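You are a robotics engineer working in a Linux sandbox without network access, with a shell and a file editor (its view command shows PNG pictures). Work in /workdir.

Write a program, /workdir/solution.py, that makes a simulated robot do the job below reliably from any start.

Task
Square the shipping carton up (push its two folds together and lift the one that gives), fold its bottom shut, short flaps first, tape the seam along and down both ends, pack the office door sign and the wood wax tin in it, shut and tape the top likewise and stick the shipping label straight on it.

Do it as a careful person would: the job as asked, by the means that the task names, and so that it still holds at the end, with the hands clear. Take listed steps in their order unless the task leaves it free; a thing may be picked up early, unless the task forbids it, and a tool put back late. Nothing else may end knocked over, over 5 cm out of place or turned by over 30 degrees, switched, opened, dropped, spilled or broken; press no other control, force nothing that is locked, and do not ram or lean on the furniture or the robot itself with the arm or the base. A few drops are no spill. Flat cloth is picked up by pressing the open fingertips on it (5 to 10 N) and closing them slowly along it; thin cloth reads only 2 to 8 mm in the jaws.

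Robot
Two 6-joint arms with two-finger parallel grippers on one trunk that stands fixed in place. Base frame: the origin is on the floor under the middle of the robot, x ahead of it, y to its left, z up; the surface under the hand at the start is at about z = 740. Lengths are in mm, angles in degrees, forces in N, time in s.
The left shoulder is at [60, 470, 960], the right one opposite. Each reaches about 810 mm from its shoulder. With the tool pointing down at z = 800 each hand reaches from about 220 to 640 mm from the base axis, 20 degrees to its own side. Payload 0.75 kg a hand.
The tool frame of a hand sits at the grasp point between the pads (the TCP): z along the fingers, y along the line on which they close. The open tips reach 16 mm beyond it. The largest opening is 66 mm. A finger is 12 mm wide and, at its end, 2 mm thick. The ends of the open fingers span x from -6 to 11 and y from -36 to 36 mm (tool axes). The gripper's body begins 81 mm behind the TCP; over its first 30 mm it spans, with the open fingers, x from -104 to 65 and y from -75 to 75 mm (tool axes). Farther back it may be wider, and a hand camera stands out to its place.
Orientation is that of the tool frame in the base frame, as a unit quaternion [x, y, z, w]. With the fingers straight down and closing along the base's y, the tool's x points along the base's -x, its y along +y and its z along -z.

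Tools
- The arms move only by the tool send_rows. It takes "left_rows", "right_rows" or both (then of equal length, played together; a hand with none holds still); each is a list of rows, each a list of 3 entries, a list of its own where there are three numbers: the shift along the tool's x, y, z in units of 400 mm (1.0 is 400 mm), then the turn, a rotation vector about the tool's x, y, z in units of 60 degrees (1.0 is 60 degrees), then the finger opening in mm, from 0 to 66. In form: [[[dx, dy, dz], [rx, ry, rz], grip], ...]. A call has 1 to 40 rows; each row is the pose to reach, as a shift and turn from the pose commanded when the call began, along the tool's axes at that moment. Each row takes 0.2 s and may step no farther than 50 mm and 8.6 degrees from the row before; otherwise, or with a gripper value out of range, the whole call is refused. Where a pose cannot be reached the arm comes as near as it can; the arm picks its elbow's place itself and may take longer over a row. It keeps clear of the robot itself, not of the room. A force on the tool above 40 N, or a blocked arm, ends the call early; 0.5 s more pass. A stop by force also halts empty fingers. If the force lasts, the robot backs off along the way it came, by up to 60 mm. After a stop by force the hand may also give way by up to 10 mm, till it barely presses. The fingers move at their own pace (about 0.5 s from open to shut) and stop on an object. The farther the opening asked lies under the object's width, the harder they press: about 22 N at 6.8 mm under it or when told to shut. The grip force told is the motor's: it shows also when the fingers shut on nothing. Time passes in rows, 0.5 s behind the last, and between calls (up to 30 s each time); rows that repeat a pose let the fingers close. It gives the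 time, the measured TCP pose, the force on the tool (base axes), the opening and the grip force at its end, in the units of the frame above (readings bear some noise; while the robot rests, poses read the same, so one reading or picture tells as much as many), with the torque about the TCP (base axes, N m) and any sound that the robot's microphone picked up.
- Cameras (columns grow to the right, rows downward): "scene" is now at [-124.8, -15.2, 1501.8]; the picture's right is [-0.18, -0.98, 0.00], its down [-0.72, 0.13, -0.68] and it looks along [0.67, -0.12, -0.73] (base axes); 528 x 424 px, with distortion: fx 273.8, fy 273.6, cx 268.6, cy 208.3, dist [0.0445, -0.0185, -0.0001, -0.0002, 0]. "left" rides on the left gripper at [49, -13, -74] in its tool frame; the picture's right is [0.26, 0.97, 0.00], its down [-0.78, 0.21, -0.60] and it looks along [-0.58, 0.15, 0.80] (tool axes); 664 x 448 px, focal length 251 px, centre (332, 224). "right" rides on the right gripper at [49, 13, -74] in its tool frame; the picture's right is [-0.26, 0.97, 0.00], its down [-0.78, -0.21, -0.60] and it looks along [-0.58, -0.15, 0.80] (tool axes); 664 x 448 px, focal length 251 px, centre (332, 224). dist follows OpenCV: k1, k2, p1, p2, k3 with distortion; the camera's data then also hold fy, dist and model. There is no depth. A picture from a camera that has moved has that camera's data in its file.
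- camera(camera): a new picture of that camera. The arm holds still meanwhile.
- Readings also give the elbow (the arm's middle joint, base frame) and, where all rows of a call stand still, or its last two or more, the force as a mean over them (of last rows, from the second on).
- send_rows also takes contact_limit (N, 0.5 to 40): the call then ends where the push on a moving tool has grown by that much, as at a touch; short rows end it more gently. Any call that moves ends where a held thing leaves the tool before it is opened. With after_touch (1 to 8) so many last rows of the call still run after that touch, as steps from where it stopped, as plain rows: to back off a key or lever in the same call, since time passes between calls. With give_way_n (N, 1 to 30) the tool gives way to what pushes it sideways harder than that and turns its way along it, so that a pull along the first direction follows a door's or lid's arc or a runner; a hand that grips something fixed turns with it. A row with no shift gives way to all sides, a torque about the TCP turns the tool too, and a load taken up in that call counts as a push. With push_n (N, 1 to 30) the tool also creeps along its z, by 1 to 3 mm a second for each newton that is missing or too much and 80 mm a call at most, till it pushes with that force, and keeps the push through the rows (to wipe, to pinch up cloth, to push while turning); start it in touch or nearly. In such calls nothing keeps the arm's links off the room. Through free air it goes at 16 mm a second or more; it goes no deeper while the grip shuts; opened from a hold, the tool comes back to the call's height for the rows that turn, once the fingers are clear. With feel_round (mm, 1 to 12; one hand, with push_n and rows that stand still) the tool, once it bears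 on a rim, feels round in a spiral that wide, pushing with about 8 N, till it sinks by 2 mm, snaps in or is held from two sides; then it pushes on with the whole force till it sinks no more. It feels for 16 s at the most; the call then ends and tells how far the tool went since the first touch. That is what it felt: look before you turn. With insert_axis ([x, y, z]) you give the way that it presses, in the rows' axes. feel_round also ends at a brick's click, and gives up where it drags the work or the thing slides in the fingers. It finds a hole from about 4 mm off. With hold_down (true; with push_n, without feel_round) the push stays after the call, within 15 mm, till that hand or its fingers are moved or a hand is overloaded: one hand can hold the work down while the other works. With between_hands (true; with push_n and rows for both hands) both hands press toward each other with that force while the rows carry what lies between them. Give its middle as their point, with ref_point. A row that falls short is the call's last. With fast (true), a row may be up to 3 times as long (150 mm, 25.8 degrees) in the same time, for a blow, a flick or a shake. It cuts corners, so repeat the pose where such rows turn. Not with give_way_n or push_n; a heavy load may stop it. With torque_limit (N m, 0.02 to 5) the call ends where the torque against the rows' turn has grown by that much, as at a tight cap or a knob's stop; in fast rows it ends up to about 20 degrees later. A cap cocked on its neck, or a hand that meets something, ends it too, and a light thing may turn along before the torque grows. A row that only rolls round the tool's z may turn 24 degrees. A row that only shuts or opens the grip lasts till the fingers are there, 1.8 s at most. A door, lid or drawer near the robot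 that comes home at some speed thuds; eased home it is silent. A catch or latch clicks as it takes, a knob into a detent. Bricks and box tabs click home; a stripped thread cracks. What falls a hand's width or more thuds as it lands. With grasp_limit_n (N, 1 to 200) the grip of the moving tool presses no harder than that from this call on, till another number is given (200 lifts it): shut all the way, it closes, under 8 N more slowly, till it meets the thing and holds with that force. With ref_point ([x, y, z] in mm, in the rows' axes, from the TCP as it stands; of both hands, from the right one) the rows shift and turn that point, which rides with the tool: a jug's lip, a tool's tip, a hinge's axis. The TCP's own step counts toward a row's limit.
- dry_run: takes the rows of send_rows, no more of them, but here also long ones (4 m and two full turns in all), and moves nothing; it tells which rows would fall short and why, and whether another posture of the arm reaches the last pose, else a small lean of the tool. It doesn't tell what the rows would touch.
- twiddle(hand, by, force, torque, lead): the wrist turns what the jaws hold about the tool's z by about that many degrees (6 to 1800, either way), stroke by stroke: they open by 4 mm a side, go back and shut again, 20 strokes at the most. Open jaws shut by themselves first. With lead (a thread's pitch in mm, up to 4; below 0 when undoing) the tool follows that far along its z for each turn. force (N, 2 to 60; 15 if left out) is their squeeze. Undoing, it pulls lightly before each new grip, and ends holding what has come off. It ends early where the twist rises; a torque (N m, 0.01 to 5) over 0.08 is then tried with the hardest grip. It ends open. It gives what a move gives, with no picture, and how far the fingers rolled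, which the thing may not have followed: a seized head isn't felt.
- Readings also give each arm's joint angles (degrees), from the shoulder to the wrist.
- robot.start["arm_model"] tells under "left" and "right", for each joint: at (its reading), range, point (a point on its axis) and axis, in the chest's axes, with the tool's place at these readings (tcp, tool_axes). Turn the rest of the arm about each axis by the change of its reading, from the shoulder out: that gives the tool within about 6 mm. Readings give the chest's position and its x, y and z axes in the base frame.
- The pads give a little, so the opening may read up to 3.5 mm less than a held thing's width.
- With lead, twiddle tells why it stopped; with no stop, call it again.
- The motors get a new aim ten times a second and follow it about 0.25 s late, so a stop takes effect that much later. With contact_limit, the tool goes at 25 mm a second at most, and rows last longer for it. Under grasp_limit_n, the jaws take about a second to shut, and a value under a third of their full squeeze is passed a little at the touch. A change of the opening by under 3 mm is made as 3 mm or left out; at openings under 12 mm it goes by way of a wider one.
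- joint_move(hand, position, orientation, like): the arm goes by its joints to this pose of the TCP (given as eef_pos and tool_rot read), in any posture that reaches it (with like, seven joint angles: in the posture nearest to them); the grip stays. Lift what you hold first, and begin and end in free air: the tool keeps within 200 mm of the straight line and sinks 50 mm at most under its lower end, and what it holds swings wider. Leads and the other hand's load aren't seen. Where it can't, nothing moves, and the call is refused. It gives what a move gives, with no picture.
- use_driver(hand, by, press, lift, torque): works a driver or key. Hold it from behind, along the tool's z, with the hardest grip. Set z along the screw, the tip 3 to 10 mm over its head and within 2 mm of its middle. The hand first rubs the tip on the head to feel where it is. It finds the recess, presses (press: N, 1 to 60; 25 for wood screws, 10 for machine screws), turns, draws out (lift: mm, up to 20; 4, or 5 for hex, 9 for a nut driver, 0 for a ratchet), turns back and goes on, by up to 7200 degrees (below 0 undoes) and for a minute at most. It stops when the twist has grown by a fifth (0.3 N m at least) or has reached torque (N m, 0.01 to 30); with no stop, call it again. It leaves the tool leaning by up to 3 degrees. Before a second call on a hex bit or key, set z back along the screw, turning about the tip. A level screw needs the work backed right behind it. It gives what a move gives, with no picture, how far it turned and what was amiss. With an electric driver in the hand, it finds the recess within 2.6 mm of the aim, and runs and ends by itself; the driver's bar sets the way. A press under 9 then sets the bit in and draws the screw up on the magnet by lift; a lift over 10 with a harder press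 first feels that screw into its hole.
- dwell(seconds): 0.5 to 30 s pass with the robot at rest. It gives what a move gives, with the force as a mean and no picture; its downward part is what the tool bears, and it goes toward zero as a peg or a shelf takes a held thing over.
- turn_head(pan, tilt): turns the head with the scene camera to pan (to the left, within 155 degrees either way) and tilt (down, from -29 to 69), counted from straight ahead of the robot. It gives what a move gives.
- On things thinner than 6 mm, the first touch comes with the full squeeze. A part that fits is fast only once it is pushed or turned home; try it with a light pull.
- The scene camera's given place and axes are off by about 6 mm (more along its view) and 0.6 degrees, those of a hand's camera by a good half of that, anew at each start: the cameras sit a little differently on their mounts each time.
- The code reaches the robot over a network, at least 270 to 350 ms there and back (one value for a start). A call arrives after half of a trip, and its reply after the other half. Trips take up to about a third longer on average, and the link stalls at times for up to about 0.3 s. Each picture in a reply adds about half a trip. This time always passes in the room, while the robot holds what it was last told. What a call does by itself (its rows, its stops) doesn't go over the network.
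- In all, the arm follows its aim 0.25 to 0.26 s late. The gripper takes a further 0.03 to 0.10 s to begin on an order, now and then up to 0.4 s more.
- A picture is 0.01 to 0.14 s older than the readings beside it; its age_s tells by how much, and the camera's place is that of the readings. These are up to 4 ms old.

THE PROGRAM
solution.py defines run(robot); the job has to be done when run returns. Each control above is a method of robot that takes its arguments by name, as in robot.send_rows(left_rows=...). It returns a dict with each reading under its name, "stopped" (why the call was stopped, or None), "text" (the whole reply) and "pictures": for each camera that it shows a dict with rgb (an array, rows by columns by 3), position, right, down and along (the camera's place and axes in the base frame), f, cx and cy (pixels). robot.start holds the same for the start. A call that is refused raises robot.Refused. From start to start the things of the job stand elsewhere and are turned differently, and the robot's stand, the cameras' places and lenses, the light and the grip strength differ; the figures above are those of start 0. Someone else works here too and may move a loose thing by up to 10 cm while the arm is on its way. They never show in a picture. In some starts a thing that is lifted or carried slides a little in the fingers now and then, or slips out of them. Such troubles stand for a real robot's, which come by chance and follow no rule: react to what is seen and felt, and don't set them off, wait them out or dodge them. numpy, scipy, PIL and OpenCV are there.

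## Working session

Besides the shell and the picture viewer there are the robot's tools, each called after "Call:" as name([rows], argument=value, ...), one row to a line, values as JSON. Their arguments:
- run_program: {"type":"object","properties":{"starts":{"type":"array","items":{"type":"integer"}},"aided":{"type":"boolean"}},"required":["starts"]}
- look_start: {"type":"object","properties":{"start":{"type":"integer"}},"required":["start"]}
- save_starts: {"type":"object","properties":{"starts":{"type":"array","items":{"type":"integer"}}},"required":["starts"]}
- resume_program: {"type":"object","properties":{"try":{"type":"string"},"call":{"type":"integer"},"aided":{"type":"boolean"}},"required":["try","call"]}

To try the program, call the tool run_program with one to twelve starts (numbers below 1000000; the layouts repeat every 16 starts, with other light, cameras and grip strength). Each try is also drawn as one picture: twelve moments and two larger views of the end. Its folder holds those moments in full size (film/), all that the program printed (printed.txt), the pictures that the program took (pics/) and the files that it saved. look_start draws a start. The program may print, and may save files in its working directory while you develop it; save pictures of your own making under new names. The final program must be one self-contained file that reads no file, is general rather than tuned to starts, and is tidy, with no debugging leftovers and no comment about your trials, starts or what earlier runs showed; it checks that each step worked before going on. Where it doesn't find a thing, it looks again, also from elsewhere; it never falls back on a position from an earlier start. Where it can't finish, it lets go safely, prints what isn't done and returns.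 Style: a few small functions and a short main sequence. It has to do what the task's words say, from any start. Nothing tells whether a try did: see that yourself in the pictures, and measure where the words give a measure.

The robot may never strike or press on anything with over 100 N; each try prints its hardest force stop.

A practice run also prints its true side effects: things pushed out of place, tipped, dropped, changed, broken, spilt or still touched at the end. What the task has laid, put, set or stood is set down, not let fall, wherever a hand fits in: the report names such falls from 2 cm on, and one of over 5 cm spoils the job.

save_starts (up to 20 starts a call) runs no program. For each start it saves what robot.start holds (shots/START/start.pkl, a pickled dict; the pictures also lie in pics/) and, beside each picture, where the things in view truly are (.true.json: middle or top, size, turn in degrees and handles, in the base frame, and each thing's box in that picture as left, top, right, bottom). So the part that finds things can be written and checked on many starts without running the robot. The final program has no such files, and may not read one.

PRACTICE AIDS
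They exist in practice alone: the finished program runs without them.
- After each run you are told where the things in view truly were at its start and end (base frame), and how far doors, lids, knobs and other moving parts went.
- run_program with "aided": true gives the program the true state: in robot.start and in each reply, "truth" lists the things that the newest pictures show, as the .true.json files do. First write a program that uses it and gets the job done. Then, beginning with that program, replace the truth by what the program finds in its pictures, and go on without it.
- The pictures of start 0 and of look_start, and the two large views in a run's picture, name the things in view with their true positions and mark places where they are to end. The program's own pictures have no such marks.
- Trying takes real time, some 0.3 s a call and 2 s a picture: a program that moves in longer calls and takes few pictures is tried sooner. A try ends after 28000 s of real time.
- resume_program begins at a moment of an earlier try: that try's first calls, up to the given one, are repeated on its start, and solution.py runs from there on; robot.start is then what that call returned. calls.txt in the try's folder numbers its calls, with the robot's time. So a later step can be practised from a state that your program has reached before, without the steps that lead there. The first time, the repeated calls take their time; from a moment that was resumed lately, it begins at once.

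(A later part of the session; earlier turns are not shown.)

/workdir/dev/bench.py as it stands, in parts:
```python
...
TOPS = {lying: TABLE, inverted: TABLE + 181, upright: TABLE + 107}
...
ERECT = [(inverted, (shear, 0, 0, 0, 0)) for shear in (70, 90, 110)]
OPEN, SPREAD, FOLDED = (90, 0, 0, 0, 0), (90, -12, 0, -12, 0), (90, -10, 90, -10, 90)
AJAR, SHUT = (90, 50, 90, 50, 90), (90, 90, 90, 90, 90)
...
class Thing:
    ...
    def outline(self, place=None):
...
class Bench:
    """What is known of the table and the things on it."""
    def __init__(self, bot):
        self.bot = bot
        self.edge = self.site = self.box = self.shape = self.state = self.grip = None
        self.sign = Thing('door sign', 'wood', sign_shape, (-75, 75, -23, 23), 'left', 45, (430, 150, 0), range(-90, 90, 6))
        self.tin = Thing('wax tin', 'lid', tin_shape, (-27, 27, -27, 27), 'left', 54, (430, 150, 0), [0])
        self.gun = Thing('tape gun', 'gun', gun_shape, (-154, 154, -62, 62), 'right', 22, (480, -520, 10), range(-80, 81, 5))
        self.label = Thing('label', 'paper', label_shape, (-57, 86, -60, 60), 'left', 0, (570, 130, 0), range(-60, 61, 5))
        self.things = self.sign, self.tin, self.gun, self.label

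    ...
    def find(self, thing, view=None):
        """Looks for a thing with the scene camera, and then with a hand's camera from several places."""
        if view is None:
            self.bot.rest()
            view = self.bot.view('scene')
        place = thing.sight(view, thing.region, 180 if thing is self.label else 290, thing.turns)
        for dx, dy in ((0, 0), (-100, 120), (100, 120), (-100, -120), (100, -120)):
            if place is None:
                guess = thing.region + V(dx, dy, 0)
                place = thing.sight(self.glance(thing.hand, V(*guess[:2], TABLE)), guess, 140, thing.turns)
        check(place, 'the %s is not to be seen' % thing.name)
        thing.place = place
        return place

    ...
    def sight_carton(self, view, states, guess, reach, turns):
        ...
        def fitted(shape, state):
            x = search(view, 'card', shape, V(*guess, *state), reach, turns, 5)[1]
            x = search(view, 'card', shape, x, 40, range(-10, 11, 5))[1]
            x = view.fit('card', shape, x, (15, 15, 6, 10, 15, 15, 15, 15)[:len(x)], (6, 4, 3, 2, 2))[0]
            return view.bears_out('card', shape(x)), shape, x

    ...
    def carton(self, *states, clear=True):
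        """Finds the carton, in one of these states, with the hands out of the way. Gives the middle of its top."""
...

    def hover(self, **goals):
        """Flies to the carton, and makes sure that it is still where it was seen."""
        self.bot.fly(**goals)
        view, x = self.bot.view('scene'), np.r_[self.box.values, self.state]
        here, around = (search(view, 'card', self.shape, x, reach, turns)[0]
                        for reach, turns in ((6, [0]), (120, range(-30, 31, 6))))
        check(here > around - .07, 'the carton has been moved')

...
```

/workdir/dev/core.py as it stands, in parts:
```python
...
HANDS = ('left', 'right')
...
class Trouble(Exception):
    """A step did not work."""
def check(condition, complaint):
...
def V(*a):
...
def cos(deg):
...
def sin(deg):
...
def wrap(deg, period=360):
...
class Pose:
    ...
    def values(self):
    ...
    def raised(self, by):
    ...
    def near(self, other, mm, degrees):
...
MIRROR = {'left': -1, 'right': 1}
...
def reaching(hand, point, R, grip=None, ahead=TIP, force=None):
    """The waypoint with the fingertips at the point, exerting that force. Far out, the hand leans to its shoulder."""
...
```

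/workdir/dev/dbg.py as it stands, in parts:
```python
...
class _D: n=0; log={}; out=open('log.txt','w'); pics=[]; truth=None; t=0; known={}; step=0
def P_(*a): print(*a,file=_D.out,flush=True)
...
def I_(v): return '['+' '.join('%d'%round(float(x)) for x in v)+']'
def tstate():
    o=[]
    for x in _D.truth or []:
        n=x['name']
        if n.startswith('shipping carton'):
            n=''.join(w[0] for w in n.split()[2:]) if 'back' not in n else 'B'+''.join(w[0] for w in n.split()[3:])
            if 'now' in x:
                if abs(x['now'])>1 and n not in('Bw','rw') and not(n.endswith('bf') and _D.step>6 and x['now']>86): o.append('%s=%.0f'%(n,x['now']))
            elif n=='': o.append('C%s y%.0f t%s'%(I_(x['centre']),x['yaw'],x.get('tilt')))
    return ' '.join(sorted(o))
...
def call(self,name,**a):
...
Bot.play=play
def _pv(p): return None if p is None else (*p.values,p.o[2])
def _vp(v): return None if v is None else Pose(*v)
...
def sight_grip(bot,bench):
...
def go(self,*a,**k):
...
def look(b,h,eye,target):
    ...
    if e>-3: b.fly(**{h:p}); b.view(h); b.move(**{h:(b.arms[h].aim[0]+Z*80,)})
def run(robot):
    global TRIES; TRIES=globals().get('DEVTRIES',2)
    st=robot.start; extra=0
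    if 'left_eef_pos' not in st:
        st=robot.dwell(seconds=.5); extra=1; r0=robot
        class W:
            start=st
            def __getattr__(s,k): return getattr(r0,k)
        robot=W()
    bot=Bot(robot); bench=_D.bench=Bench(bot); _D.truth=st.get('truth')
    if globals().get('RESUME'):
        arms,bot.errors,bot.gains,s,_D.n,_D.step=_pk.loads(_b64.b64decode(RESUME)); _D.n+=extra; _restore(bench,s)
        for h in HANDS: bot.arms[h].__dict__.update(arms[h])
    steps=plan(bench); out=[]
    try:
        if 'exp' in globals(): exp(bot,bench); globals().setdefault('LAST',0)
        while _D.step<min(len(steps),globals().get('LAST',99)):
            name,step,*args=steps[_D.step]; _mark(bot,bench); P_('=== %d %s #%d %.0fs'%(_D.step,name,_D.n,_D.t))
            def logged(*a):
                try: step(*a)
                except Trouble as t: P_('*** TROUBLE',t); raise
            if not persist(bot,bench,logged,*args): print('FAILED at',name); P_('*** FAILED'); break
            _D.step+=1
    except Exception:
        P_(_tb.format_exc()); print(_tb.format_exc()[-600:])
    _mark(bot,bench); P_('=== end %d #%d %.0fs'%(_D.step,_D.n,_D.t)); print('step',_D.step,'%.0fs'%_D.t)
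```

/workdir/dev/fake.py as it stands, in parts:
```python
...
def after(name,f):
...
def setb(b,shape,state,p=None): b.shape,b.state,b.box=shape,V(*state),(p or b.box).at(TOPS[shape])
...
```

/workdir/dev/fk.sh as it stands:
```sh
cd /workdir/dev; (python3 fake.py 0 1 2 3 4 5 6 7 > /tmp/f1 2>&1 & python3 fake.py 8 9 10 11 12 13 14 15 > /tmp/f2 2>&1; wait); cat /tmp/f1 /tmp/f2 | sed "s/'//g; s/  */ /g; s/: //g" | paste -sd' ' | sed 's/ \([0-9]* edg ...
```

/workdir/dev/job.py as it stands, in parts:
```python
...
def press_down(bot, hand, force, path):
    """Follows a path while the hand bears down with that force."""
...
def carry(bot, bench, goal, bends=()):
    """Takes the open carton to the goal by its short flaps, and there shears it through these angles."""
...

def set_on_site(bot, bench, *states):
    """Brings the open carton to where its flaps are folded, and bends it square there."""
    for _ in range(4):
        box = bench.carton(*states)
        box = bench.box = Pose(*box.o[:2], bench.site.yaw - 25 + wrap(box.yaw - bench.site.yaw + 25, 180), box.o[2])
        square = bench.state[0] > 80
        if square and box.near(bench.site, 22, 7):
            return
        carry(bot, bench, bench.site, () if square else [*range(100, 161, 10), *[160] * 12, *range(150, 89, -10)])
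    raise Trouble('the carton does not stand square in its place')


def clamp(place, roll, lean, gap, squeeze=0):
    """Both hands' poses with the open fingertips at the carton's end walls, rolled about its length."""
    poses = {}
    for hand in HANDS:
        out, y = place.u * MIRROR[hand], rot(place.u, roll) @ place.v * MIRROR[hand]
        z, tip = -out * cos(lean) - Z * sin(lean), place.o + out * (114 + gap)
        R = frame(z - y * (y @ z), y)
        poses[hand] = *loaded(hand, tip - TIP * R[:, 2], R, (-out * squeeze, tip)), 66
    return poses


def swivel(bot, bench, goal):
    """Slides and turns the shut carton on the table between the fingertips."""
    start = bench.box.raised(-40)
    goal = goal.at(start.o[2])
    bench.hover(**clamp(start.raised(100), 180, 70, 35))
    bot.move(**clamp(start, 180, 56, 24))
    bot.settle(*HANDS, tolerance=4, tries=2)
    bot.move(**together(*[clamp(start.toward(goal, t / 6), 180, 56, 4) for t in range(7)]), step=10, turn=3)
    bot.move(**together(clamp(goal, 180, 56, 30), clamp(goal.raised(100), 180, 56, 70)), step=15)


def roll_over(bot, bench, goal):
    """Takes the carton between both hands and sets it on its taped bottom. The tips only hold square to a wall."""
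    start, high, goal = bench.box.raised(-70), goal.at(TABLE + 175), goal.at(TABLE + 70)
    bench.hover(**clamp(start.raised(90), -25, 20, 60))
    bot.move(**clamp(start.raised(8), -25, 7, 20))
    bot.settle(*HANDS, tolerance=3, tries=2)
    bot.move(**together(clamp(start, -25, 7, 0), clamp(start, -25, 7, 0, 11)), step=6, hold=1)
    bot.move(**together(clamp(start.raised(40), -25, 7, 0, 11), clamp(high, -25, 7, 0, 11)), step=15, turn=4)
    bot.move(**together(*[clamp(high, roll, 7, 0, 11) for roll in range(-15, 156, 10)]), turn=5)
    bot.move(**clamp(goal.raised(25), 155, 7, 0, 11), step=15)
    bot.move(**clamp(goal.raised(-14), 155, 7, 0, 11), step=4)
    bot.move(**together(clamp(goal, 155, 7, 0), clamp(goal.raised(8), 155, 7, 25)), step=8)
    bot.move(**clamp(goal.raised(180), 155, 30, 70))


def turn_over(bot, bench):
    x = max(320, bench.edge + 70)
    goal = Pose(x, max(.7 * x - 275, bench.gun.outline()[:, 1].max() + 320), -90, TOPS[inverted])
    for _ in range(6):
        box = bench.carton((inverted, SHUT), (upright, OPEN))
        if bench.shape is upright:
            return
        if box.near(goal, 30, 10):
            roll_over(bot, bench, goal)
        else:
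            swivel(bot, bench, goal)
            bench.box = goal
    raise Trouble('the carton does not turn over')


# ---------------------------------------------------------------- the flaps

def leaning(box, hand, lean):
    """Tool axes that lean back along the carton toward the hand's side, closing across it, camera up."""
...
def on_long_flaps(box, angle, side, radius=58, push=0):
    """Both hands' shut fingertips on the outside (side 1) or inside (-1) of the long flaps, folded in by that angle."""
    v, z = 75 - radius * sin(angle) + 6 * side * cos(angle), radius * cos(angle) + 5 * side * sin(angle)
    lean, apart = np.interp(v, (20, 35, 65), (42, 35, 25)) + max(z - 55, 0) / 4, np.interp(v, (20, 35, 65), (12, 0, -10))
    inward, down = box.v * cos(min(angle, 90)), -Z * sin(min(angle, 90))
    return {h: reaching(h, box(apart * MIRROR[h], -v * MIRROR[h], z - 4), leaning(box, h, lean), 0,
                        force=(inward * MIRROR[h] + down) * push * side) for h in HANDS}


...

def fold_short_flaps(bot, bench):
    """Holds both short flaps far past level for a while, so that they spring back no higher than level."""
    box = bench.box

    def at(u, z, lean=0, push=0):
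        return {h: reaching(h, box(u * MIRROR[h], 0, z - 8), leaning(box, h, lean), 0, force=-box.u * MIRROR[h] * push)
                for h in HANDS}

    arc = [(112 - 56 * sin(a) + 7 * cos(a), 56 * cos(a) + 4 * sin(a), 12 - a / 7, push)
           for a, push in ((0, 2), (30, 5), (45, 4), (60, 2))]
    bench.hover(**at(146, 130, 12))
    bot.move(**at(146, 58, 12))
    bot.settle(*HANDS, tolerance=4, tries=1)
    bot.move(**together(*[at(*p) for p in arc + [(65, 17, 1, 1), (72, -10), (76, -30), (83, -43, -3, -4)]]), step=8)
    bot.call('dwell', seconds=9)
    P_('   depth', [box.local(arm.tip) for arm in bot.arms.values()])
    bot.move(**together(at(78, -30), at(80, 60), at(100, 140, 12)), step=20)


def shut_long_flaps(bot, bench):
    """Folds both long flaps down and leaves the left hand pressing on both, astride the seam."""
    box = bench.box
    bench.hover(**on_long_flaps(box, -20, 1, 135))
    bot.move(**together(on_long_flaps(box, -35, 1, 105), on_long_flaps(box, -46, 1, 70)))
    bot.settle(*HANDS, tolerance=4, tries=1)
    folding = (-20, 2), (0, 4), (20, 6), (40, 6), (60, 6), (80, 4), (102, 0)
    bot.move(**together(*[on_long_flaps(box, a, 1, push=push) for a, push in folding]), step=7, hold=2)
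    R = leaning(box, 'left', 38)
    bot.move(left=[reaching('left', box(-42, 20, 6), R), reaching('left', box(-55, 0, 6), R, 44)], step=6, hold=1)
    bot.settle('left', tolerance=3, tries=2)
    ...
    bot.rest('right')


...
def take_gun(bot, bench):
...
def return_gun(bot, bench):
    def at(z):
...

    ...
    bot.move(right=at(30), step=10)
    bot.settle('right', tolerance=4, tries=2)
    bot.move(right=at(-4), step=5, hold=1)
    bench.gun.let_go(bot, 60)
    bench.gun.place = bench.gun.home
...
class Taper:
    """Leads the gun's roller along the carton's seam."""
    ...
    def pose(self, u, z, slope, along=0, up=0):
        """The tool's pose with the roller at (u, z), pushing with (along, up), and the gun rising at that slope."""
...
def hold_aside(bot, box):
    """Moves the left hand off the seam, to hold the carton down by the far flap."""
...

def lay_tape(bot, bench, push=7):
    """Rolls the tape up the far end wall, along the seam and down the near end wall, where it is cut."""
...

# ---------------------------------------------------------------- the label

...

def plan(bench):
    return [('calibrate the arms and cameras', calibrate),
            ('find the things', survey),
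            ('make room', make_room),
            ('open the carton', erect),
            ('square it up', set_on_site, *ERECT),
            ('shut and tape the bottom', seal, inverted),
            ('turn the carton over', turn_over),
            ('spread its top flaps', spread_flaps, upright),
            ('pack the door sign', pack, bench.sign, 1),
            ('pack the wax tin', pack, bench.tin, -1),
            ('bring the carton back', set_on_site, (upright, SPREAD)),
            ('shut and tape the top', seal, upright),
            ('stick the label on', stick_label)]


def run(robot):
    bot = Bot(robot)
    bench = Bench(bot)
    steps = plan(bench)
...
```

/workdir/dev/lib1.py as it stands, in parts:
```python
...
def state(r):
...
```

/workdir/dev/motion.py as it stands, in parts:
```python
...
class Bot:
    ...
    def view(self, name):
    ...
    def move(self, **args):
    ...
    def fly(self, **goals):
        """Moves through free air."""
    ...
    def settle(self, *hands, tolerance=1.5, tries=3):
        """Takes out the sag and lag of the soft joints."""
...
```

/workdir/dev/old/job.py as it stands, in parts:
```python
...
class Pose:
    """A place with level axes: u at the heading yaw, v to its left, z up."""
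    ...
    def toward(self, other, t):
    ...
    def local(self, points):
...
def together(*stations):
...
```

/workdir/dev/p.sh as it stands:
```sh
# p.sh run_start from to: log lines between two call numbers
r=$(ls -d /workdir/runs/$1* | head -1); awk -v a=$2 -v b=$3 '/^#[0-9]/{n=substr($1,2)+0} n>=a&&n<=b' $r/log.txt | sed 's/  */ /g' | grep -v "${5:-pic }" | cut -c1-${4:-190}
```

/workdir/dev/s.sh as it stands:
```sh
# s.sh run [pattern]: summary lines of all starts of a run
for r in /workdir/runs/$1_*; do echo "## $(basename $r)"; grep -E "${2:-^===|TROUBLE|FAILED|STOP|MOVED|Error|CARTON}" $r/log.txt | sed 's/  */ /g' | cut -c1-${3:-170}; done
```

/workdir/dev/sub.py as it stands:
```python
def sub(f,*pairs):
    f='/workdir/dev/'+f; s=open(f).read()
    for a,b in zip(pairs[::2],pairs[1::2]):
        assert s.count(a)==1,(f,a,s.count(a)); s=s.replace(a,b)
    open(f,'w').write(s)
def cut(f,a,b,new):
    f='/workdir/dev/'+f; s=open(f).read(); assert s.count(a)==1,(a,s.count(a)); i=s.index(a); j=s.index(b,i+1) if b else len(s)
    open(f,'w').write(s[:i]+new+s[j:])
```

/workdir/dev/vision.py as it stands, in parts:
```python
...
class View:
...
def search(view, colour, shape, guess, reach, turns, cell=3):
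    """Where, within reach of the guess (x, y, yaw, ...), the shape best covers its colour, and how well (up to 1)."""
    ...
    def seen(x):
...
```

```bash
cd /workdir/dev; python3 - <<'E'
from sub import sub,cut
cut('job.py','def set_on_site(','def clamp(','''def make_square(bot, bench):
    """Brings the open carton to where its flaps are folded, and bends it square there."""
    for _ in range(4):
        box = bench.carton(*ERECT)
        square = bench.state[0] > 80
        if square and box.near(bench.site, 22, 7):
            return
        carry(bot, bench, bench.site, () if square else [*range(100, 161, 10), *[160] * 12, *range(150, 89, -10)])
    raise Trouble('the carton does not stand square in its place')


''')
cut('job.py','def swivel(','def roll_over(','''def swivel(bot, bench, goal):
    """Slides and turns the standing carton on the table between the fingertips."""
    start = bench.box.raised(-40)
    goal = goal.at(start.o[2])
    bench.hover(**clamp(start.raised(140), 180, 70, 40))
    bot.move(**clamp(start, 180, 56, 24))
    bot.settle(*HANDS, tolerance=4, tries=2)
    bot.move(**together(*[clamp(start.toward(goal, t / 6), 180, 56, 4) for t in range(7)]), step=10, turn=3)
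    bot.move(**together(clamp(goal, 180, 56, 30), clamp(goal.raised(140), 180, 56, 70)), step=15)
    bench.box = goal


def slide_to(bot, bench, goal, shape, *states):
    """Gets the standing carton, in one of these states, to the goal. Gives the middle of its top."""
    for tolerance in 22, 25, 30, 35:
        box = bench.carton(*[(shape, state) for state in states])
        if box.near(goal, tolerance, tolerance / 3):
            return box
        swivel(bot, bench, goal)
    raise Trouble('the carton does not go to its place')


''')
cut('job.py','def turn_over(','# ---------------------------------------------------------------- the flaps','''def turn_over(bot, bench):
    """Sets the carton on its taped bottom. Either way up it has the same outline, so the tape tells."""
    x = max(320, bench.edge + 70)
    goal = Pose(x, max(.7 * x - 275, bench.gun.outline()[:, 1].max() + 320), -90)
    bench.carton((inverted, SHUT))
    if bench.taped():
        slide_to(bot, bench, goal, inverted, SHUT)
        roll_over(bot, bench, goal)
        bench.box = goal
        bench.carton((inverted, SHUT))
        check(not bench.taped(), 'the carton has not turned over')
    bench.carton((upright, OPEN))


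''')
sub('job.py',"""    lean, apart = np.interp(v, (20, 35, 65), (42, 35, 25)) + max(z - 55, 0) / 4, np.interp(v, (20, 35, 65), (12, 0, -10))
""","""    lean, apart = np.interp(v, (20, 35, 65), (42, 35, 25)) + max(z - 55, 0) / 4, np.interp(v, (20, 35), (12, 0))
""")
cut('job.py','def fold_short_flaps(','def shut_long_flaps(','''def fold_short_flaps(bot, bench, shape):
    """Folds each short flap while the other hand steadies the carton, then holds both far past level for a while."""
    box = slide_to(bot, bench, bench.site, shape, SPREAD, FOLDED)

    def at(hand, u, z, lean=0, push=0):
        out = MIRROR[hand]
        return reaching(hand, box(u * out, 0, z - 8), leaning(box, hand, lean), 0, force=-box.u * out * push)

    def both(*station):
        return {hand: at(hand, *station) for hand in HANDS}

    def arc(hand):
        return [at(hand, 112 - radius * sin(a) + 7 * cos(a), radius * cos(a) + 4 * sin(a), 13 - a / 8, push)
                for a, radius, push in ((0, 54, 2), (30, 54, 5), (50, 52, 4), (70, 50, 2), (88, 45, 0))]

    bench.hover(**both(146, 130, 12))
    bot.move(left=at('left', 146, 8, 18), right=at('right', 146, 56, 12))
    bot.settle(*HANDS, tolerance=4, tries=1)
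    bot.move(left=at('left', 119, 8, 18, 2), right=arc('right'), step=8)
    bot.move(left=[at('left', 138, 8, 18), at('left', 138, 56, 13)] + arc('left'), step=8)
    bot.move(**together(both(72, -10), both(76, -30), both(83, -43, -3, -4)), step=8)
    bot.call('dwell', seconds=9)
    depth = -max(box.local(arm.tip)[2] for arm in bot.arms.values())
    P_('   depth', depth)
    bot.move(**together(both(78, -30), both(80, 60), both(100, 140, 12)), step=20)
    check(depth > 38, 'the short flaps do not go down')
    bench.carton((shape, SPREAD), (shape, FOLDED))
    check(min(bench.state[2], bench.state[4]) > 60, 'the short flaps have sprung back')


''')
sub('job.py',"""    bot.settle('right', tolerance=4, tries=2)
    bot.move(right=at(-4), step=5, hold=1)
""","""    bot.settle('right', tolerance=4, tries=2)
    press_down(bot, 'right', 4, [at(14)] * 9)
""")
cut('job.py','def lay_tape(','# ---------------------------------------------------------------- the label','''def lay_tape(bot, bench):
    """Rolls the tape up the far end wall, along the seam and down the near end wall, and tears it off there.

    The gun twists in the jaws under load, so the edges are found by touch: the roller springs on where a face ends.
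    """
    gun = Taper(bot, bench)
    bot.fly(right=gun.pose(200, 60, 100))
    sight_grip(bot, bench)
    gun.go(155, -38, 135, fix=(.5, .8, .8), step=20, turn=6)
    bot.heard = ''
    gun.go(122, -38, 135, -7, fix=(0, .7, .5), hold=1)
    gun.go(122, -20, 131, -7)
    wall = gun.go(122, 0, 126, -7)[0]
    check('rip' in bot.heard, 'the tape does not take')
    for z in range(12, 45, 8):
        if gun.go(122, z, 126, -7)[0] < wall - 12:
            break
    gun.bias, top = gun.bias * V(1, 1, 0) + V(wall - 112, 0, 0), 6
    for u, slope in (80, 108), (40, 80):
        top = gun.go(u, top, slope, 0, -6)[2]
    hold_aside(bot, bench.box)
    for u, slope in (0, 75), (-45, 68), (-80, 56), (-105, 43):
        top = gun.go(u, top, slope, 0, -6)[2]
    for u in range(-118, -160, -10):
        low = gun.go(u, top, 42, 0, -6)[2]
        if low < top - 10:
            break
    gun.go(u, low - 4, 35)
    for z in np.linspace(low - 6, -55, 3):
        gun.go(-124, z, 29, 7)
    bot.move(right=[gun.pose(*s) for s in ((-150, -55, 28), (-175, -45, 40), (-170, 10, 55), (-120, 70, 70))], step=15)
    bot.move(left=(bot.left.pose[0] + Z * 90,))


def tape_shut(bot, bench, shape):
    """Folds the long flaps of the carton's upper end shut and tapes them."""
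    slide_to(bot, bench, bench.site, shape, FOLDED, AJAR, SHUT)
    if bench.taped():
        return
    shut_long_flaps(bot, bench)
    bench.carton((shape, SHUT), clear=False)
    check(bench.lies_shut(), 'the long flaps are not shut')
    take_gun(bot, bench)
    lay_tape(bot, bench)
    return_gun(bot, bench)
    bench.carton((shape, SHUT))
    check(bench.taped(), 'the tape does not cover the seam')
    look(bot,'right',bench.box(270,0,90),bench.box(110,0,-40))


''')
cut('job.py','def plan(','def run(','''def plan(bench):
    return [('calibrate the arms and cameras', calibrate),
            ('find the things', survey),
            ('make room', make_room),
            ('open the carton', erect),
            ('square it up', make_square),
            ('spread its long bottom flaps', spread_flaps, inverted),
            ('fold its short bottom flaps', fold_short_flaps, inverted),
            ('shut and tape the bottom', tape_shut, inverted),
            ('turn the carton over', turn_over),
            ('spread its long top flaps', spread_flaps, upright),
            ('pack the door sign', pack, bench.sign, 1),
            ('pack the wax tin', pack, bench.tin, -1),
            ('fold the short top flaps', fold_short_flaps, upright),
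            ('shut and tape the top', tape_shut, upright),
            ('stick the label on', stick_label)]


''')
sub('bench.py',"self.state = self.grip = None","self.state = self.view = self.grip = None",
"""            x = search(view, 'card', shape, x, 40""","""            x[2] = x[2] if shape is lying else wrap(x[2] + 60, 180) - 60
            x = search(view, 'card', shape, x, 40""",
"        view = self.bot.view('scene')\n        best =","        view = self.view = self.bot.view('scene')\n        best =",
"    def hover(self",'''    def lies_shut(self):
        """Whether the carton, as last seen, has an even top, with no dark gap or raised flap."""
        points = np.array([self.box(u, v) for u in range(5, 96, 15) for v in (-55, -35, -15, 15, 35, 55)])
        light = self.view.at(self.view.light, points) + 1
        return np.mean(abs(np.log(light / np.median(light))) < .3) > .88

    def taped(self):
        """Whether the carton, as last seen, has tape on both sides of all its seam and down the end that is in view."""
        line = [self.box(u) for u in range(-105, 106, 15)]
        for end in -1, 1:
            if self.box.local(self.view.eye)[0] * end > 300:
                line += [self.box(114 * end, 0, z) for z in (-10, -20, -30)]
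        warm = self.view.at(self.view.warm, np.array([[p + self.box.v * v for v in (-8, 8, -52, 52)] for p in line]))
        return (warm[:, :2].min(1) - warm[:, 2:].mean(1)).min() > .1

    def hover(self''')
sub('dbg.py',"_D.step>6","_D.step>7","def _pv(p)","""_tp=Bench.taped
def taped(self):
    line=[self.box(u) for u in range(-105,106,15)]+[self.box(-114,0,z) for z in range(-10,-61,-10)]
    w=self.view.at(self.view.warm,np.array([[p+self.box.v*v for v in range(-52,53,2)] for p in line])); e=w-(w[:,:1]+w[:,-1:])/2; m=e>.13
    r=_tp(self); P_('   TAPED',r,I_(100*np.minimum(e[:,22],e[:,30])),'mid',I_([(np.arange(-52,53,2)[k].mean() if k.any() else 99) for k in m[[0,3,7,11,14,16]]])); return r
Bench.taped=taped
def _pv(p)""")
E
grep -n "set_on_site\|seal\|taped\|lies_shut" fake.py; cat fake.py | head -70
```

```text
# offline check of reach, joint margins and row limits over the 16 layouts, with perfect perception
import sys,glob,json,traceback,collections
exec(''.join(open('/workdir/dev/'+p).read() for p in open('/workdir/dev/parts.txt').read().split()))
np.set_printoptions(precision=1,suppress=True,linewidth=170)
DB=json.load(open('/workdir/dev/layouts.json'))
def truths(d):
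    th={}
    for f in glob.glob(d+'/pics/000*.true.json'):
        for x in json.load(open(f))['things']: th[x['name']]=x
    return th
def where(): return next((f.name for f in traceback.extract_stack()[::-1] if f.name not in('where','reply','send_rows','joint_move','call','play','push_on','move','fly','hover','rest','grip','settle','go','take','let_go','resync','close_in','<lambda>')),'')
def why(h,p,R):
    q=inverse(h,p,R,1); o=[(spare_reach(h,p,R)/2,'reach'),(q[4]-8,'straight')]+[(q[k]-LOW[k],'q%d-'%k) for k in range(6)]+[(HIGH[k]-q[k],'q%d+'%k) for k in range(6)]
    v,n=min(o); return v,n+'@%d'%p[2]
class Fake:
    class Refused(Exception): pass
    def __init__(s):
        s.pose={h:REST[h] for h in HANDS}; s.w=dict(left=66,right=66); s.worst=collections.defaultdict(lambda:(99,'')); s.t=0; s.start=s.reply()
    def reply(s,stopped=None):
        r=dict(stopped=stopped,text=''); s.t+=.85
        for h in HANDS:
            p,R=s.pose[h]; r.update({h+'_eef_pos':p,h+'_tool_rot':Rotation.from_matrix(R).as_quat(),h+'_joint angles':np.insert(inverse(h,p,R,1),2,0),h+'_force':[0,0,0],h+'_width':max(s.w[h],3)})
        return r
    def send_rows(s,**a):
        s.t+=.2*len(a.get('left_rows') or a['right_rows'])
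        for h in HANDS:
            if h+'_rows' in a:
                p,R=s.pose[h]; last=np.zeros(3),np.zeros(3); P=[(p,R)]
                for d,r,g in a[h+'_rows']:
                    d,r=V(*d)*400,V(*r)*60
                    if norm(d-last[0])>50 or max(norm(r-last[1]),norm(turn_of(turn_by(last[1]).T@turn_by(r))))>8.6: print('   ROW',where(),h,norm(d-last[0]),norm(r-last[1]))
                    last=d,r; P.append((p+R@d,R@turn_by(r))); s.w[h]=g
                    if 'contact_limit' in a and (P[-1][0]+TIP*P[-1][1][:,2])[2]<744: P[-1]=(P[-1][0]+Z*(744-(P[-1][0]+TIP*P[-1][1][:,2])[2]),P[-1][1]); s.pose[h]=P[-1]; return s.reply('touch')
                s.pose[h]=P[-1]; k=where()+':'+h[0]; s.worst[k]=min(s.worst[k],min(why(h,*p) for p in P[1:]),(ease(h,P[1:])+.01,'flip'))
        return s.reply()
    def joint_move(s,hand,position,orientation,like): s.pose[hand]=V(*position),Rotation.from_quat(orientation).as_matrix(); return s.reply()
    def dry_run(s,**a): return dict(text='')
    def dwell(s,seconds): s.t+=seconds; return s.reply()
Bot.view=lambda s,n:None
def take(s,bot): bot.grip(**{s.hand:0}); s.held=True
Thing.take=take; Thing.still_held=lambda s,b:s.held
Bench.find=lambda s,t,v=None:(v is None and t is not s.gun and s.bot.rest(),t.place)[1]
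Bench.close_in=lambda s,t,hover:(s.bot.fly(**{t.hand:hover(t.place)}),t.place)[1]
Bench.hover=lambda s,**g:s.bot.fly(**g)
Bench.carton=lambda s,*a,clear=True,**k:(clear and s.bot.rest(),s.box)[1]
Bench.free_spot=lambda s,t:Pose(400 if t is s.sign else 300,340 if t is s.tin else 290,0)
P_=lambda *a:None; sight_grip=lambda *a:None; look=lambda *a:None
def after(name,f):
    g=globals()[name]
    def h(bot,bench,*a): b=bench.box; g(bot,bench,*a); bench.box=b; f(bench,*a)
    globals()[name]=h
def setb(b,shape,state,p=None): b.shape,b.state,b.box=shape,V(*state),(p or b.box).at(TOPS[shape])
after("drag",lambda b,g:setb(b,lying,[2],g))
after('square_up',lambda b:setb(b,lying,[65]))
after('stand_up',lambda b:setb(b,inverted,(65,0,0,0,0),b.site))
after('carry',lambda b,g,*a:setb(b,b.shape,OPEN,g))
after('lay_tape',lambda b:setb(b,b.shape,SHUT))
after('swivel',lambda b,g:setb(b,inverted,SHUT,g))
after('roll_over',lambda b,g:setb(b,upright,OPEN,g))
tot=collections.defaultdict(list)
for s in [int(x) for x in sys.argv[1:]] or range(16):
    f=Fake(); bot=Bot(f); b=Bench(bot); b.edge,L=DB[s]; b.site=Pose(max(340,b.edge+75),-90,-35)
    for t,x in zip(b.things,L): t.place=Pose(*x)
    setb(b,lying,[2],Pose(*L[4]))
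    print(s,'edge',b.edge)
    for name,step,*args in plan(b)[2:]:
        try: step(bot,b,*args)
        except Trouble as t: print('   TROUBLE',name,t)
    print('   %.0fs'%f.t,' '.join('%s=%d(%s)'%(k,round(v[0]),v[1]) for k,v in f.worst.items() if v[0]<4))
```

```bash
cd /workdir/dev; python3 - <<'E'
from sub import sub,cut
sub('bench.py','''"""Whether the carton, as last seen, has tape on both sides of all its seam and down the end that is in view."""''','''"""The share of the seam, and of the end in view, that had tape on both sides when the carton was last seen."""''',
"return (warm[:, :2].min(1) - warm[:, 2:].mean(1)).min() > .1","return np.mean(warm[:, :2].min(1) - warm[:, 2:].mean(1) > .1)")
sub('job.py',"    if bench.taped():\n        slide_to","    if bench.taped() > .5:\n        slide_to","check(not bench.taped(),","check(bench.taped() < .5,",
"    if bench.taped():\n        return","    if bench.taped() == 1:\n        return","check(bench.taped(), ","check(bench.taped() == 1, ")
sub('fake.py',"after('swivel',lambda b,g:setb(b,inverted,SHUT,g))\nafter('roll_over',lambda b,g:setb(b,upright,OPEN,g))",
"""after('swivel',lambda b,g:setb(b,b.shape,b.state,g))
after('roll_over',lambda b,g:setb(b,upright,OPEN,g))
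Bench.taped=lambda s:float(s.state[1]==90); Bench.lies_shut=lambda s:True
_ck=check
def check(c,m): _ck(c or m in('the tape does not take','the short flaps have sprung back'),m)
_sl=slide_to
def slide_to(bot,b,goal,shape,*st): b.box=b.box.at(TOPS[shape]); return _sl(bot,b,goal,shape,*st)
_to=turn_over
def turn_over(bot,b): _to(bot,b); b.box=b.box.at(TOPS[upright])""")
E
sh fk.sh
```

```text
0 edge 236.0  959s set_down:l=3(straight@757) swivel:l=-1(straight@820)
1 edge 244.0  955s set_down:l=3(straight@757) swivel:l=-1(straight@820)
2 edge 226.0  969s set_down:l=3(straight@757) swivel:l=-1(straight@820)
3 edge 274.0  969s pick_up:l=4(q1+@761) set_down:l=3(straight@758) swivel:l=-1(straight@820) swivel:r=1(reach@960)
4 edge 236.0  957s set_down:l=3(straight@757) swivel:l=-1(straight@820)
5 edge 272.0  969s set_down:l=3(straight@757) swivel:l=-1(straight@820) swivel:r=2(reach@960)
6 edge 320.0  966s pick_up:l=4(q1+@760) set_down:l=3(straight@757) swivel:l=0(straight@820) swivel:r=0(reach@894)
7 edge 234.0  960s set_down:l=3(straight@757) swivel:l=-1(straight@820)
8 edge 288.0  956s set_down:l=3(straight@757) take_gun:r=-5(straight@808) lay_tape:r=3(q5-@1044) return_gun:r=-4(straight@858) tape_shut:r=4(straight@914) swivel:l=-1(straight@820) swivel:r=0(reach@957)
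9 edge 226.0  956s set_down:l=3(straight@757) take_gun:r=2(straight@823) swivel:l=-2(straight@820)
10 edge 298.0  964s set_down:l=3(straight@758) swivel:l=-1(straight@820) swivel:r=0(reach@955)
11 edge 230.0  930s swivel:l=-4(straight@820)
12 edge 232.0  952s set_down:l=3(straight@758) swivel:l=-1(straight@820)
13 edge 328.0  975s set_down:l=3(straight@757) take_gun:r=3(straight@763) lay_tape:r=2(reach@1002) swivel:l=1(straight@820) swivel:r=-1(q1+@820)
14 edge 222.0  958s set_down:l=3(straight@758) swivel:l=-1(straight@820)
15 edge 224.0  952s set_down:l=3(straight@757) swivel:l=-1(straight@820)
```

```bash
cd /workdir/dev; cat > x1.py <<'E'
LAST=99
def exp(bot,bench):
    _D.step=7
    fly=bot.fly; bot.fly=lambda **k:setattr(bot,'fly',fly)
    lay_tape(bot, bench)
    return_gun(bot, bench)
    bench.carton((inverted, SHUT))
    bench.taped()
    _D.step=8
E
python3 mk.py x1.py 068_start0 285
```

```text
/workdir/runs/068_start0
```

Call:
resume_program(try="068_start0", call=285, aided=true)

```text
start 0: the program ran to its end; ended at 1019 s after 131 calls; force stops 0; side effects: none; picture: runs/072_start0/film.png
truly, at the start (base frame, mm): office door sign middle [359.0, 60.0, 752.0], turned -93.0 degrees; shipping carton inside top [462.0, -139.0, 818.0], turned -120.0 degrees; wood wax tin middle [353.0, 209.0, 753.0], turned -148.0 degrees; shipping label middle [562.0, 62.0, 815.0], turned -76.0 degrees; shipping carton back bottom flap middle [349.0, -246.0, 751.0], turned to 0.0 degrees (shut 90.0, open 0.0); shipping carton back wall middle [425.0, -291.0, 751.0], turned to 178.0 degrees (shut 90.0, open 0.0); shipping carton front bottom flap middle [424.0, -117.0, 742.0], turned to 0.0 degrees (shut 90.0, open 0.0); shipping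 carton left bottom flap middle [445.0, -88.0, 748.0], turned to 0.0 degrees (shut 90.0, open 0.0); shipping carton back top flap middle [502.0, -336.0, 751.0], turned to 0.0 degrees (shut 90.0, open 0.0); shipping carton left wall middle [519.0, -131.0, 748.0], turned to 2.0 degrees (shut 90.0, open 0.0); label feeder middle [587.0, 68.0, 777.0], turned -76.0 degrees; shipping carton front top flap middle [578.0, -206.0, 742.0], turned to 0.0 degrees (shut 90.0, open 0.0); shipping carton left top flap middle [592.0, -174.0, 748.0], turned to 0.0 degrees (shut 90.0, open 0.0); red tape gun middle [443.0, -514.0, 769.0], turned 5.0 degrees; leaflet middle [779.0, -286.0, 873.0], turned -99.0 degrees
truly, at the end (base frame, mm): shipping carton middle [359.0, -43.0, 867.0], turned 94.0 degrees; office door sign middle [441.0, 336.0, 752.0], turned 1.0 degrees; shipping carton inside top [281.0, -48.0, 909.0], turned 94.0 degrees; wood wax tin middle [292.0, 336.0, 753.0], turned -101.0 degrees; shipping label middle [562.0, 62.0, 815.0], turned -76.0 degrees; red tape gun middle [448.0, -517.0, 769.0], turned 6.0 degrees; shipping carton left wall middle [290.0, -161.0, 865.0], turned to 91.2 degrees (shut 90.0, open 0.0); shipping carton left bottom flap middle [285.0, -123.0, 911.0], turned to 90.4 degrees (shut 90.0, open 0.0); shipping carton right wall middle [275.0, 62.0, 864.0], turned to 91.2 degrees (shut 90.0, open 0.0); shipping carton left top flap middle [293.0, -161.0, 780.0], turned to -0.5 degrees (shut 90.0, open 0.0); shipping carton right bottom flap middle [277.0, 24.0, 910.0], turned to 91.3 degrees (shut 90.0, open 0.0)
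truly, parts that move: shipping carton back bottom flap turns from 90 (shut) to 0 (open) degrees: 0 at the start, 0 to 90.4 on the way, 90.2 at the end; shipping carton back wall turns from 90 (shut) to 0 (open) degrees: 178 at the start, 88.8 to 178 on the way, 88.8 at the end; shipping carton front bottom flap turns from 90 (shut) to 0 (open) degrees: 0 at the start, 0 to 90.4 on the way, 90.3 at the end; shipping carton left bottom flap turns from 90 (shut) to 0 (open) degrees: 0 at the start, 0 to 91 on the way, 90.4 at the end; shipping carton back top flap turns from 90 (shut) to 0 (open) degrees: 0 at the start, -1.7 to 2.4 on the way, 0.6 at the end; shipping carton left wall turns from 90 (shut) to 0 (open) degrees: 2 at the start, 2 to 91.2 on the way, 91.2 at the end; shipping carton front top flap turns from 90 (shut) to 0 (open) degrees: 0 at the start, 0 to 0 on the way, 0 at the end; shipping carton left top flap turns from 90 (shut) to 0 (open) degrees: 0 at the start, -0.6 to 0 on the way, -0.5 at the end
Trouble: the carton does not go to its place
Trouble: the carton does not go to its place
FAILED at turn the carton over
step 8 1019s
```

```bash
cd /workdir/dev; sh s.sh 072 "^===|TROUBLE|FAILED|STOP|MOVED|Error|CARTON|roller|TAPED|depth|SIGHT" 150
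```

```text
## 072_start0
 roller [155 -38 135] [148 -3 -45] true [148 -1 -50] slope 135 box [1 10 0] F[-6 -4 -5] w22 
 roller [122 -38 135 -7] [121 2 -44] true [128 6 -57] slope 134 box [1 9 -1] F[12 5 -4] w22 
 roller [122 -20 131 -7] [114 1 -23] true [129 6 -44] slope 128 box [-1 8 -1] F[7 2 -7] w23 rip
 roller [122 0 126 -7] [111 2 1] true [129 4 -20] slope 123 box [-1 8 0] F[8 4 -4] w23 rip
 roller [122 12 126 -7] [110 0 7] true [130 2 -15] slope 122 box [-1 7 0] F[5 0 -8] w23 rip
 roller [122 20 126 -7] [110 1 16] true [127 3 -4] slope 123 box [-1 7 0] F[4 1 -6] w23 
 roller [122 28 126 -7] [97 0 33] true [105 4 20] slope 127 box [-1 7 0] F[-2 -3 -6] w22 rip
 roller [80 6 108 0 -6] [84 1 3] true [69 3 9] slope 114 box [2 9 -1] F[3 4 8] w23 rip, rip
 roller [40 3 80 0 -6] [45 6 9] true [30 -3 9] slope 84 box [1 9 -1] F[1 2 10] w23 rip, rip
 roller [0 9 75 0 -6] [11 -6 9] true [13 -8 9] slope 73 box [1 5 -1] F[1 -1 5] w22 rip
 roller [-45 9 68 0 -6] [-32 -2 6] true [-22 -6 9] slope 64 box [1 5 -1] F[3 -2 5] w22 rip, rip
 roller [-80 6 56 0 -6] [-69 -3 1] true [-55 -8 9] slope 50 box [1 6 -1] F[4 -3 3] w22 rip, rip
 roller [-105 1 43 0 -6] [-97 -2 -6] true [-80 -6 9] slope 36 box [1 6 -1] F[5 -4 1] w23 rip
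 roller [-118 -6 42 0 -6] [-106 3 -9] true [-88 -5 10] slope 33 box [1 6 -1] F[5 -4 4] w24 
 roller [-128 -6 42 0 -6] [-115 2 -9] true [-98 -7 9] slope 34 box [1 6 -1] F[5 -3 4] w24 rip
 roller [-138 -6 42 0 -6] [-134 -1 -13] true [-119 -8 2] slope 35 box [1 7 -1] F[3 -5 0] w23 
 roller [-148 -6 42 0 -6] [-147 -6 -28] true [-152 -6 -32] slope 45 box [1 7 -1] F[5 -4 -6] w22 
 roller [-148 -32 35] [-140 0 -41] true [-145 0 -45] slope 36 box [1 7 -1] F[5 -5 -4] w22 
 roller [-124 -34 29 7] [-113 3 -34] true [-124 1 -48] slope 33 box [1 7 -1] F[-5 2 -2] w24 rip
 roller [-124 -45 29 7] [-112 1 -44] true [-122 -1 -57] slope 32 box [1 7 -1] F[-7 0 -2] w24 
 roller [-124 -55 29 7] [-113 1 -54] true [-123 -2 -68] slope 33 box [1 7 -1] F[-6 0 -2] w24 
 CARTON inverted 0.87 [319 -81 -35 90 90 90 90 90] err [-6 -6 0] Bbf=90
 TAPED 1.0 [33 33 32 33 33 33 33 33 33 33 33 33 33 33 36 30 27 25 26 23 14] mid [-1 -1 -1 -1 -2 -1]
=== 8 turn the carton over #334 816s
 CARTON inverted 0.87 [319 -81 -35 90 90 90 90 90] err [-6 -6 0] 
 TAPED 1.0 [33 33 33 32 33 33 33 33 33 33 33 33 33 33 36 30 26 24 25 24 14] mid [-1 -1 -1 -1 -2 -1]
 CARTON inverted 0.87 [319 -81 -35 90 90 90 90 90] err [-6 -6 0] 
 CARTON inverted 0.72 [273 -57 -82 90 90 90 90 90] err [-7 -7 1] 
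 CARTON inverted 0.72 [273 -57 -82 90 90 90 90 90] err [-7 -7 1] 
 CARTON inverted 0.74 [273 -56 -82 91 90 90 90 90] err [-7 -7 1] 
 CARTON inverted 0.74 [273 -56 -82 91 90 90 90 90] err [-7 -7 1] 
 CARTON inverted 0.71 [273 -54 -84 91 90 90 90 90] err [-6 -7 1] 
 CARTON inverted 0.71 [273 -54 -84 91 90 90 90 90] err [-6 -7 1] 
*** TROUBLE the carton does not go to its place
 CARTON inverted 0.70 [273 -54 -84 91 90 90 90 90] err [-6 -7 1] 
 CARTON inverted 0.70 [273 -54 -84 91 90 90 90 90] err [-6 -7 1] 
 TAPED 1.0 [32 32 32 32 32 32 32 33 32 32 33 33 33 33 34 12 10 4 -6 -13 -13] mid [-2 -3 -4 -4 -5 17]
 CARTON inverted 0.71 [273 -54 -84 91 90 90 90 90] err [-6 -7 1] 
 CARTON inverted 0.71 [273 -54 -84 91 90 90 90 90] err [-6 -7 1] 
 CARTON inverted 0.69 [274 -54 -85 91 90 90 90 90] err [-6 -6 0] 
 CARTON inverted 0.69 [274 -54 -85 91 90 90 90 90] err [-6 -6 0] 
 CARTON inverted 0.70 [275 -54 -86 91 90 90 90 90] err [-6 -6 0] lw=91
 CARTON inverted 0.70 [275 -54 -86 91 90 90 90 90] err [-6 -6 0] lw=91
 CARTON inverted 0.69 [275 -54 -86 91 90 90 90 90] err [-6 -6 0] lw=91
 CARTON inverted 0.69 [275 -54 -86 91 90 90 90 90] err [-6 -6 0] lw=91
*** TROUBLE the carton does not go to its place
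*** FAILED
=== end 8 #416 1019s
```

```bash
cd /workdir/dev; sh p.sh 072 334 358 170 | grep -v CARTON | cut -c1-150; sed -n '/^def clamp/,/^def turn_over/p' old/job.py | sed -n '/def swivel/,/def roll/p'
```

```text
 TAPED 1.0 [33 33 32 33 33 33 33 33 33 33 33 33 33 33 36 30 27 25 26 23 14] mid [-1 -1 -1 -1 -2 -1]
=== 8 turn the carton over #334 816s
 TAPED 1.0 [33 33 33 32 33 33 33 33 33 33 33 33 33 33 36 30 26 24 25 24 14] mid [-1 -1 -1 -1 -2 -1]
#337 824s swivel L[190 16 1027] e[2 5 -9] F[-1 4 -2] w66 R[376 -279 1038] e[-2 -3 -9] F[-3 -2 -2] w66 
#338 827s swivel L[190 16 1027] e[1 5 -9] F[0 4 -1] w66 R[449 -178 1024] e[0 -5 -12] F[-6 -3 -2] w66 
#340 829s swivel L[200 8 892] e[1 4 -3] F[1 -2 1] w66 R[437 -167 890] e[-1 -1 -4] F[0 0 1] w66 
#341 830s swivel L[199 7 889] e[0 3 -6] F[0 3 -1] w66 R[437 -166 890] e[-2 1 -4] F[2 0 2] w66 
#342 831s swivel L[199 5 891] e[0 1 -4] F[0 3 1] w66 R[436 -166 891] e[-3 0 -3] F[-5 -2 -1] w66 
#343 838s swivel L[314 73 892] e[-6 -3 -2] F[-3 1 0] w66 R[323 -180 892] e[3 -2 -2] F[3 2 -1] w66 
#344 841s swivel L[316 135 1024] e[-4 -7 -10] F[0 -1 -3] w66 R[321 -245 1030] e[1 -1 -4] F[-1 0 -2] w66 
#345 847s carton L[240 429 1069] e[0 -1 -1] F[1 -2 2] w66 R[230 -489 1067] e[0 1 -3] F[1 -1 1] w66 
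#347 852s swivel L[252 106 1027] e[1 5 -9] F[-2 2 -1] w66 R[291 -220 1026] e[-4 -5 -10] F[-3 -3 -1] w66 
#349 855s swivel L[252 88 891] e[-2 0 -4] F[0 -1 2] w66 R[293 -203 894] e[0 0 -1] F[0 1 2] w66 
#350 856s swivel L[252 91 888] e[-1 2 -6] F[-1 0 0] w66 
#351 857s swivel L[252 91 888] e[-1 3 -6] F[0 0 -2] w66 
#352 861s swivel L[317 78 894] e[-3 2 0] F[-3 2 0] w66 R[314 -180 888] e[-6 -2 -6] F[-3 -2 0] w66 
#353 864s swivel L[320 140 1026] e[0 -2 -8] F[0 1 -2] w66 R[317 -244 1021] e[-3 0 -13] F[0 0 -2] w66 
#354 871s carton L[241 428 1067] e[1 -2 -3] F[2 -2 2] w66 R[230 -490 1069] e[0 0 -1] F[2 1 1] w66 
#356 876s swivel L[252 108 1027] e[1 5 -9] F[-1 4 -1] w66 R[292 -220 1028] e[-3 -6 -8] F[-2 -2 -2] w66 
#358 878s swivel L[251 90 891] e[-3 0 -3] F[0 -1 2] w66 R[293 -204 891] e[0 -2 -3] F[0 0 1] w66 
def swivel(bot, box, yaw):
    """Turns the shut carton on the table between the fingertips."""
    start, goal = box.at(box.o[2] - 40), Pose(*box.o[:2], yaw, box.o[2] - 40)
    bot.fly(**clamp(start.at(start.o[2] + 100), 180, 70, 35))
    bot.move(**clamp(start, 180, 56, 24))
    bot.settle(*HANDS, tolerance=4, tries=2)
    bot.move(**together(*[clamp(start.toward(goal, t), 180, 56, 4) for t in np.linspace(0, 1, 7)]), step=10, turn=3)
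    bot.move(**together(clamp(goal, 180, 56, 30), clamp(goal.at(goal.o[2] + 100), 180, 56, 70)), step=15)


def turn_over(bot, box, goal):
```

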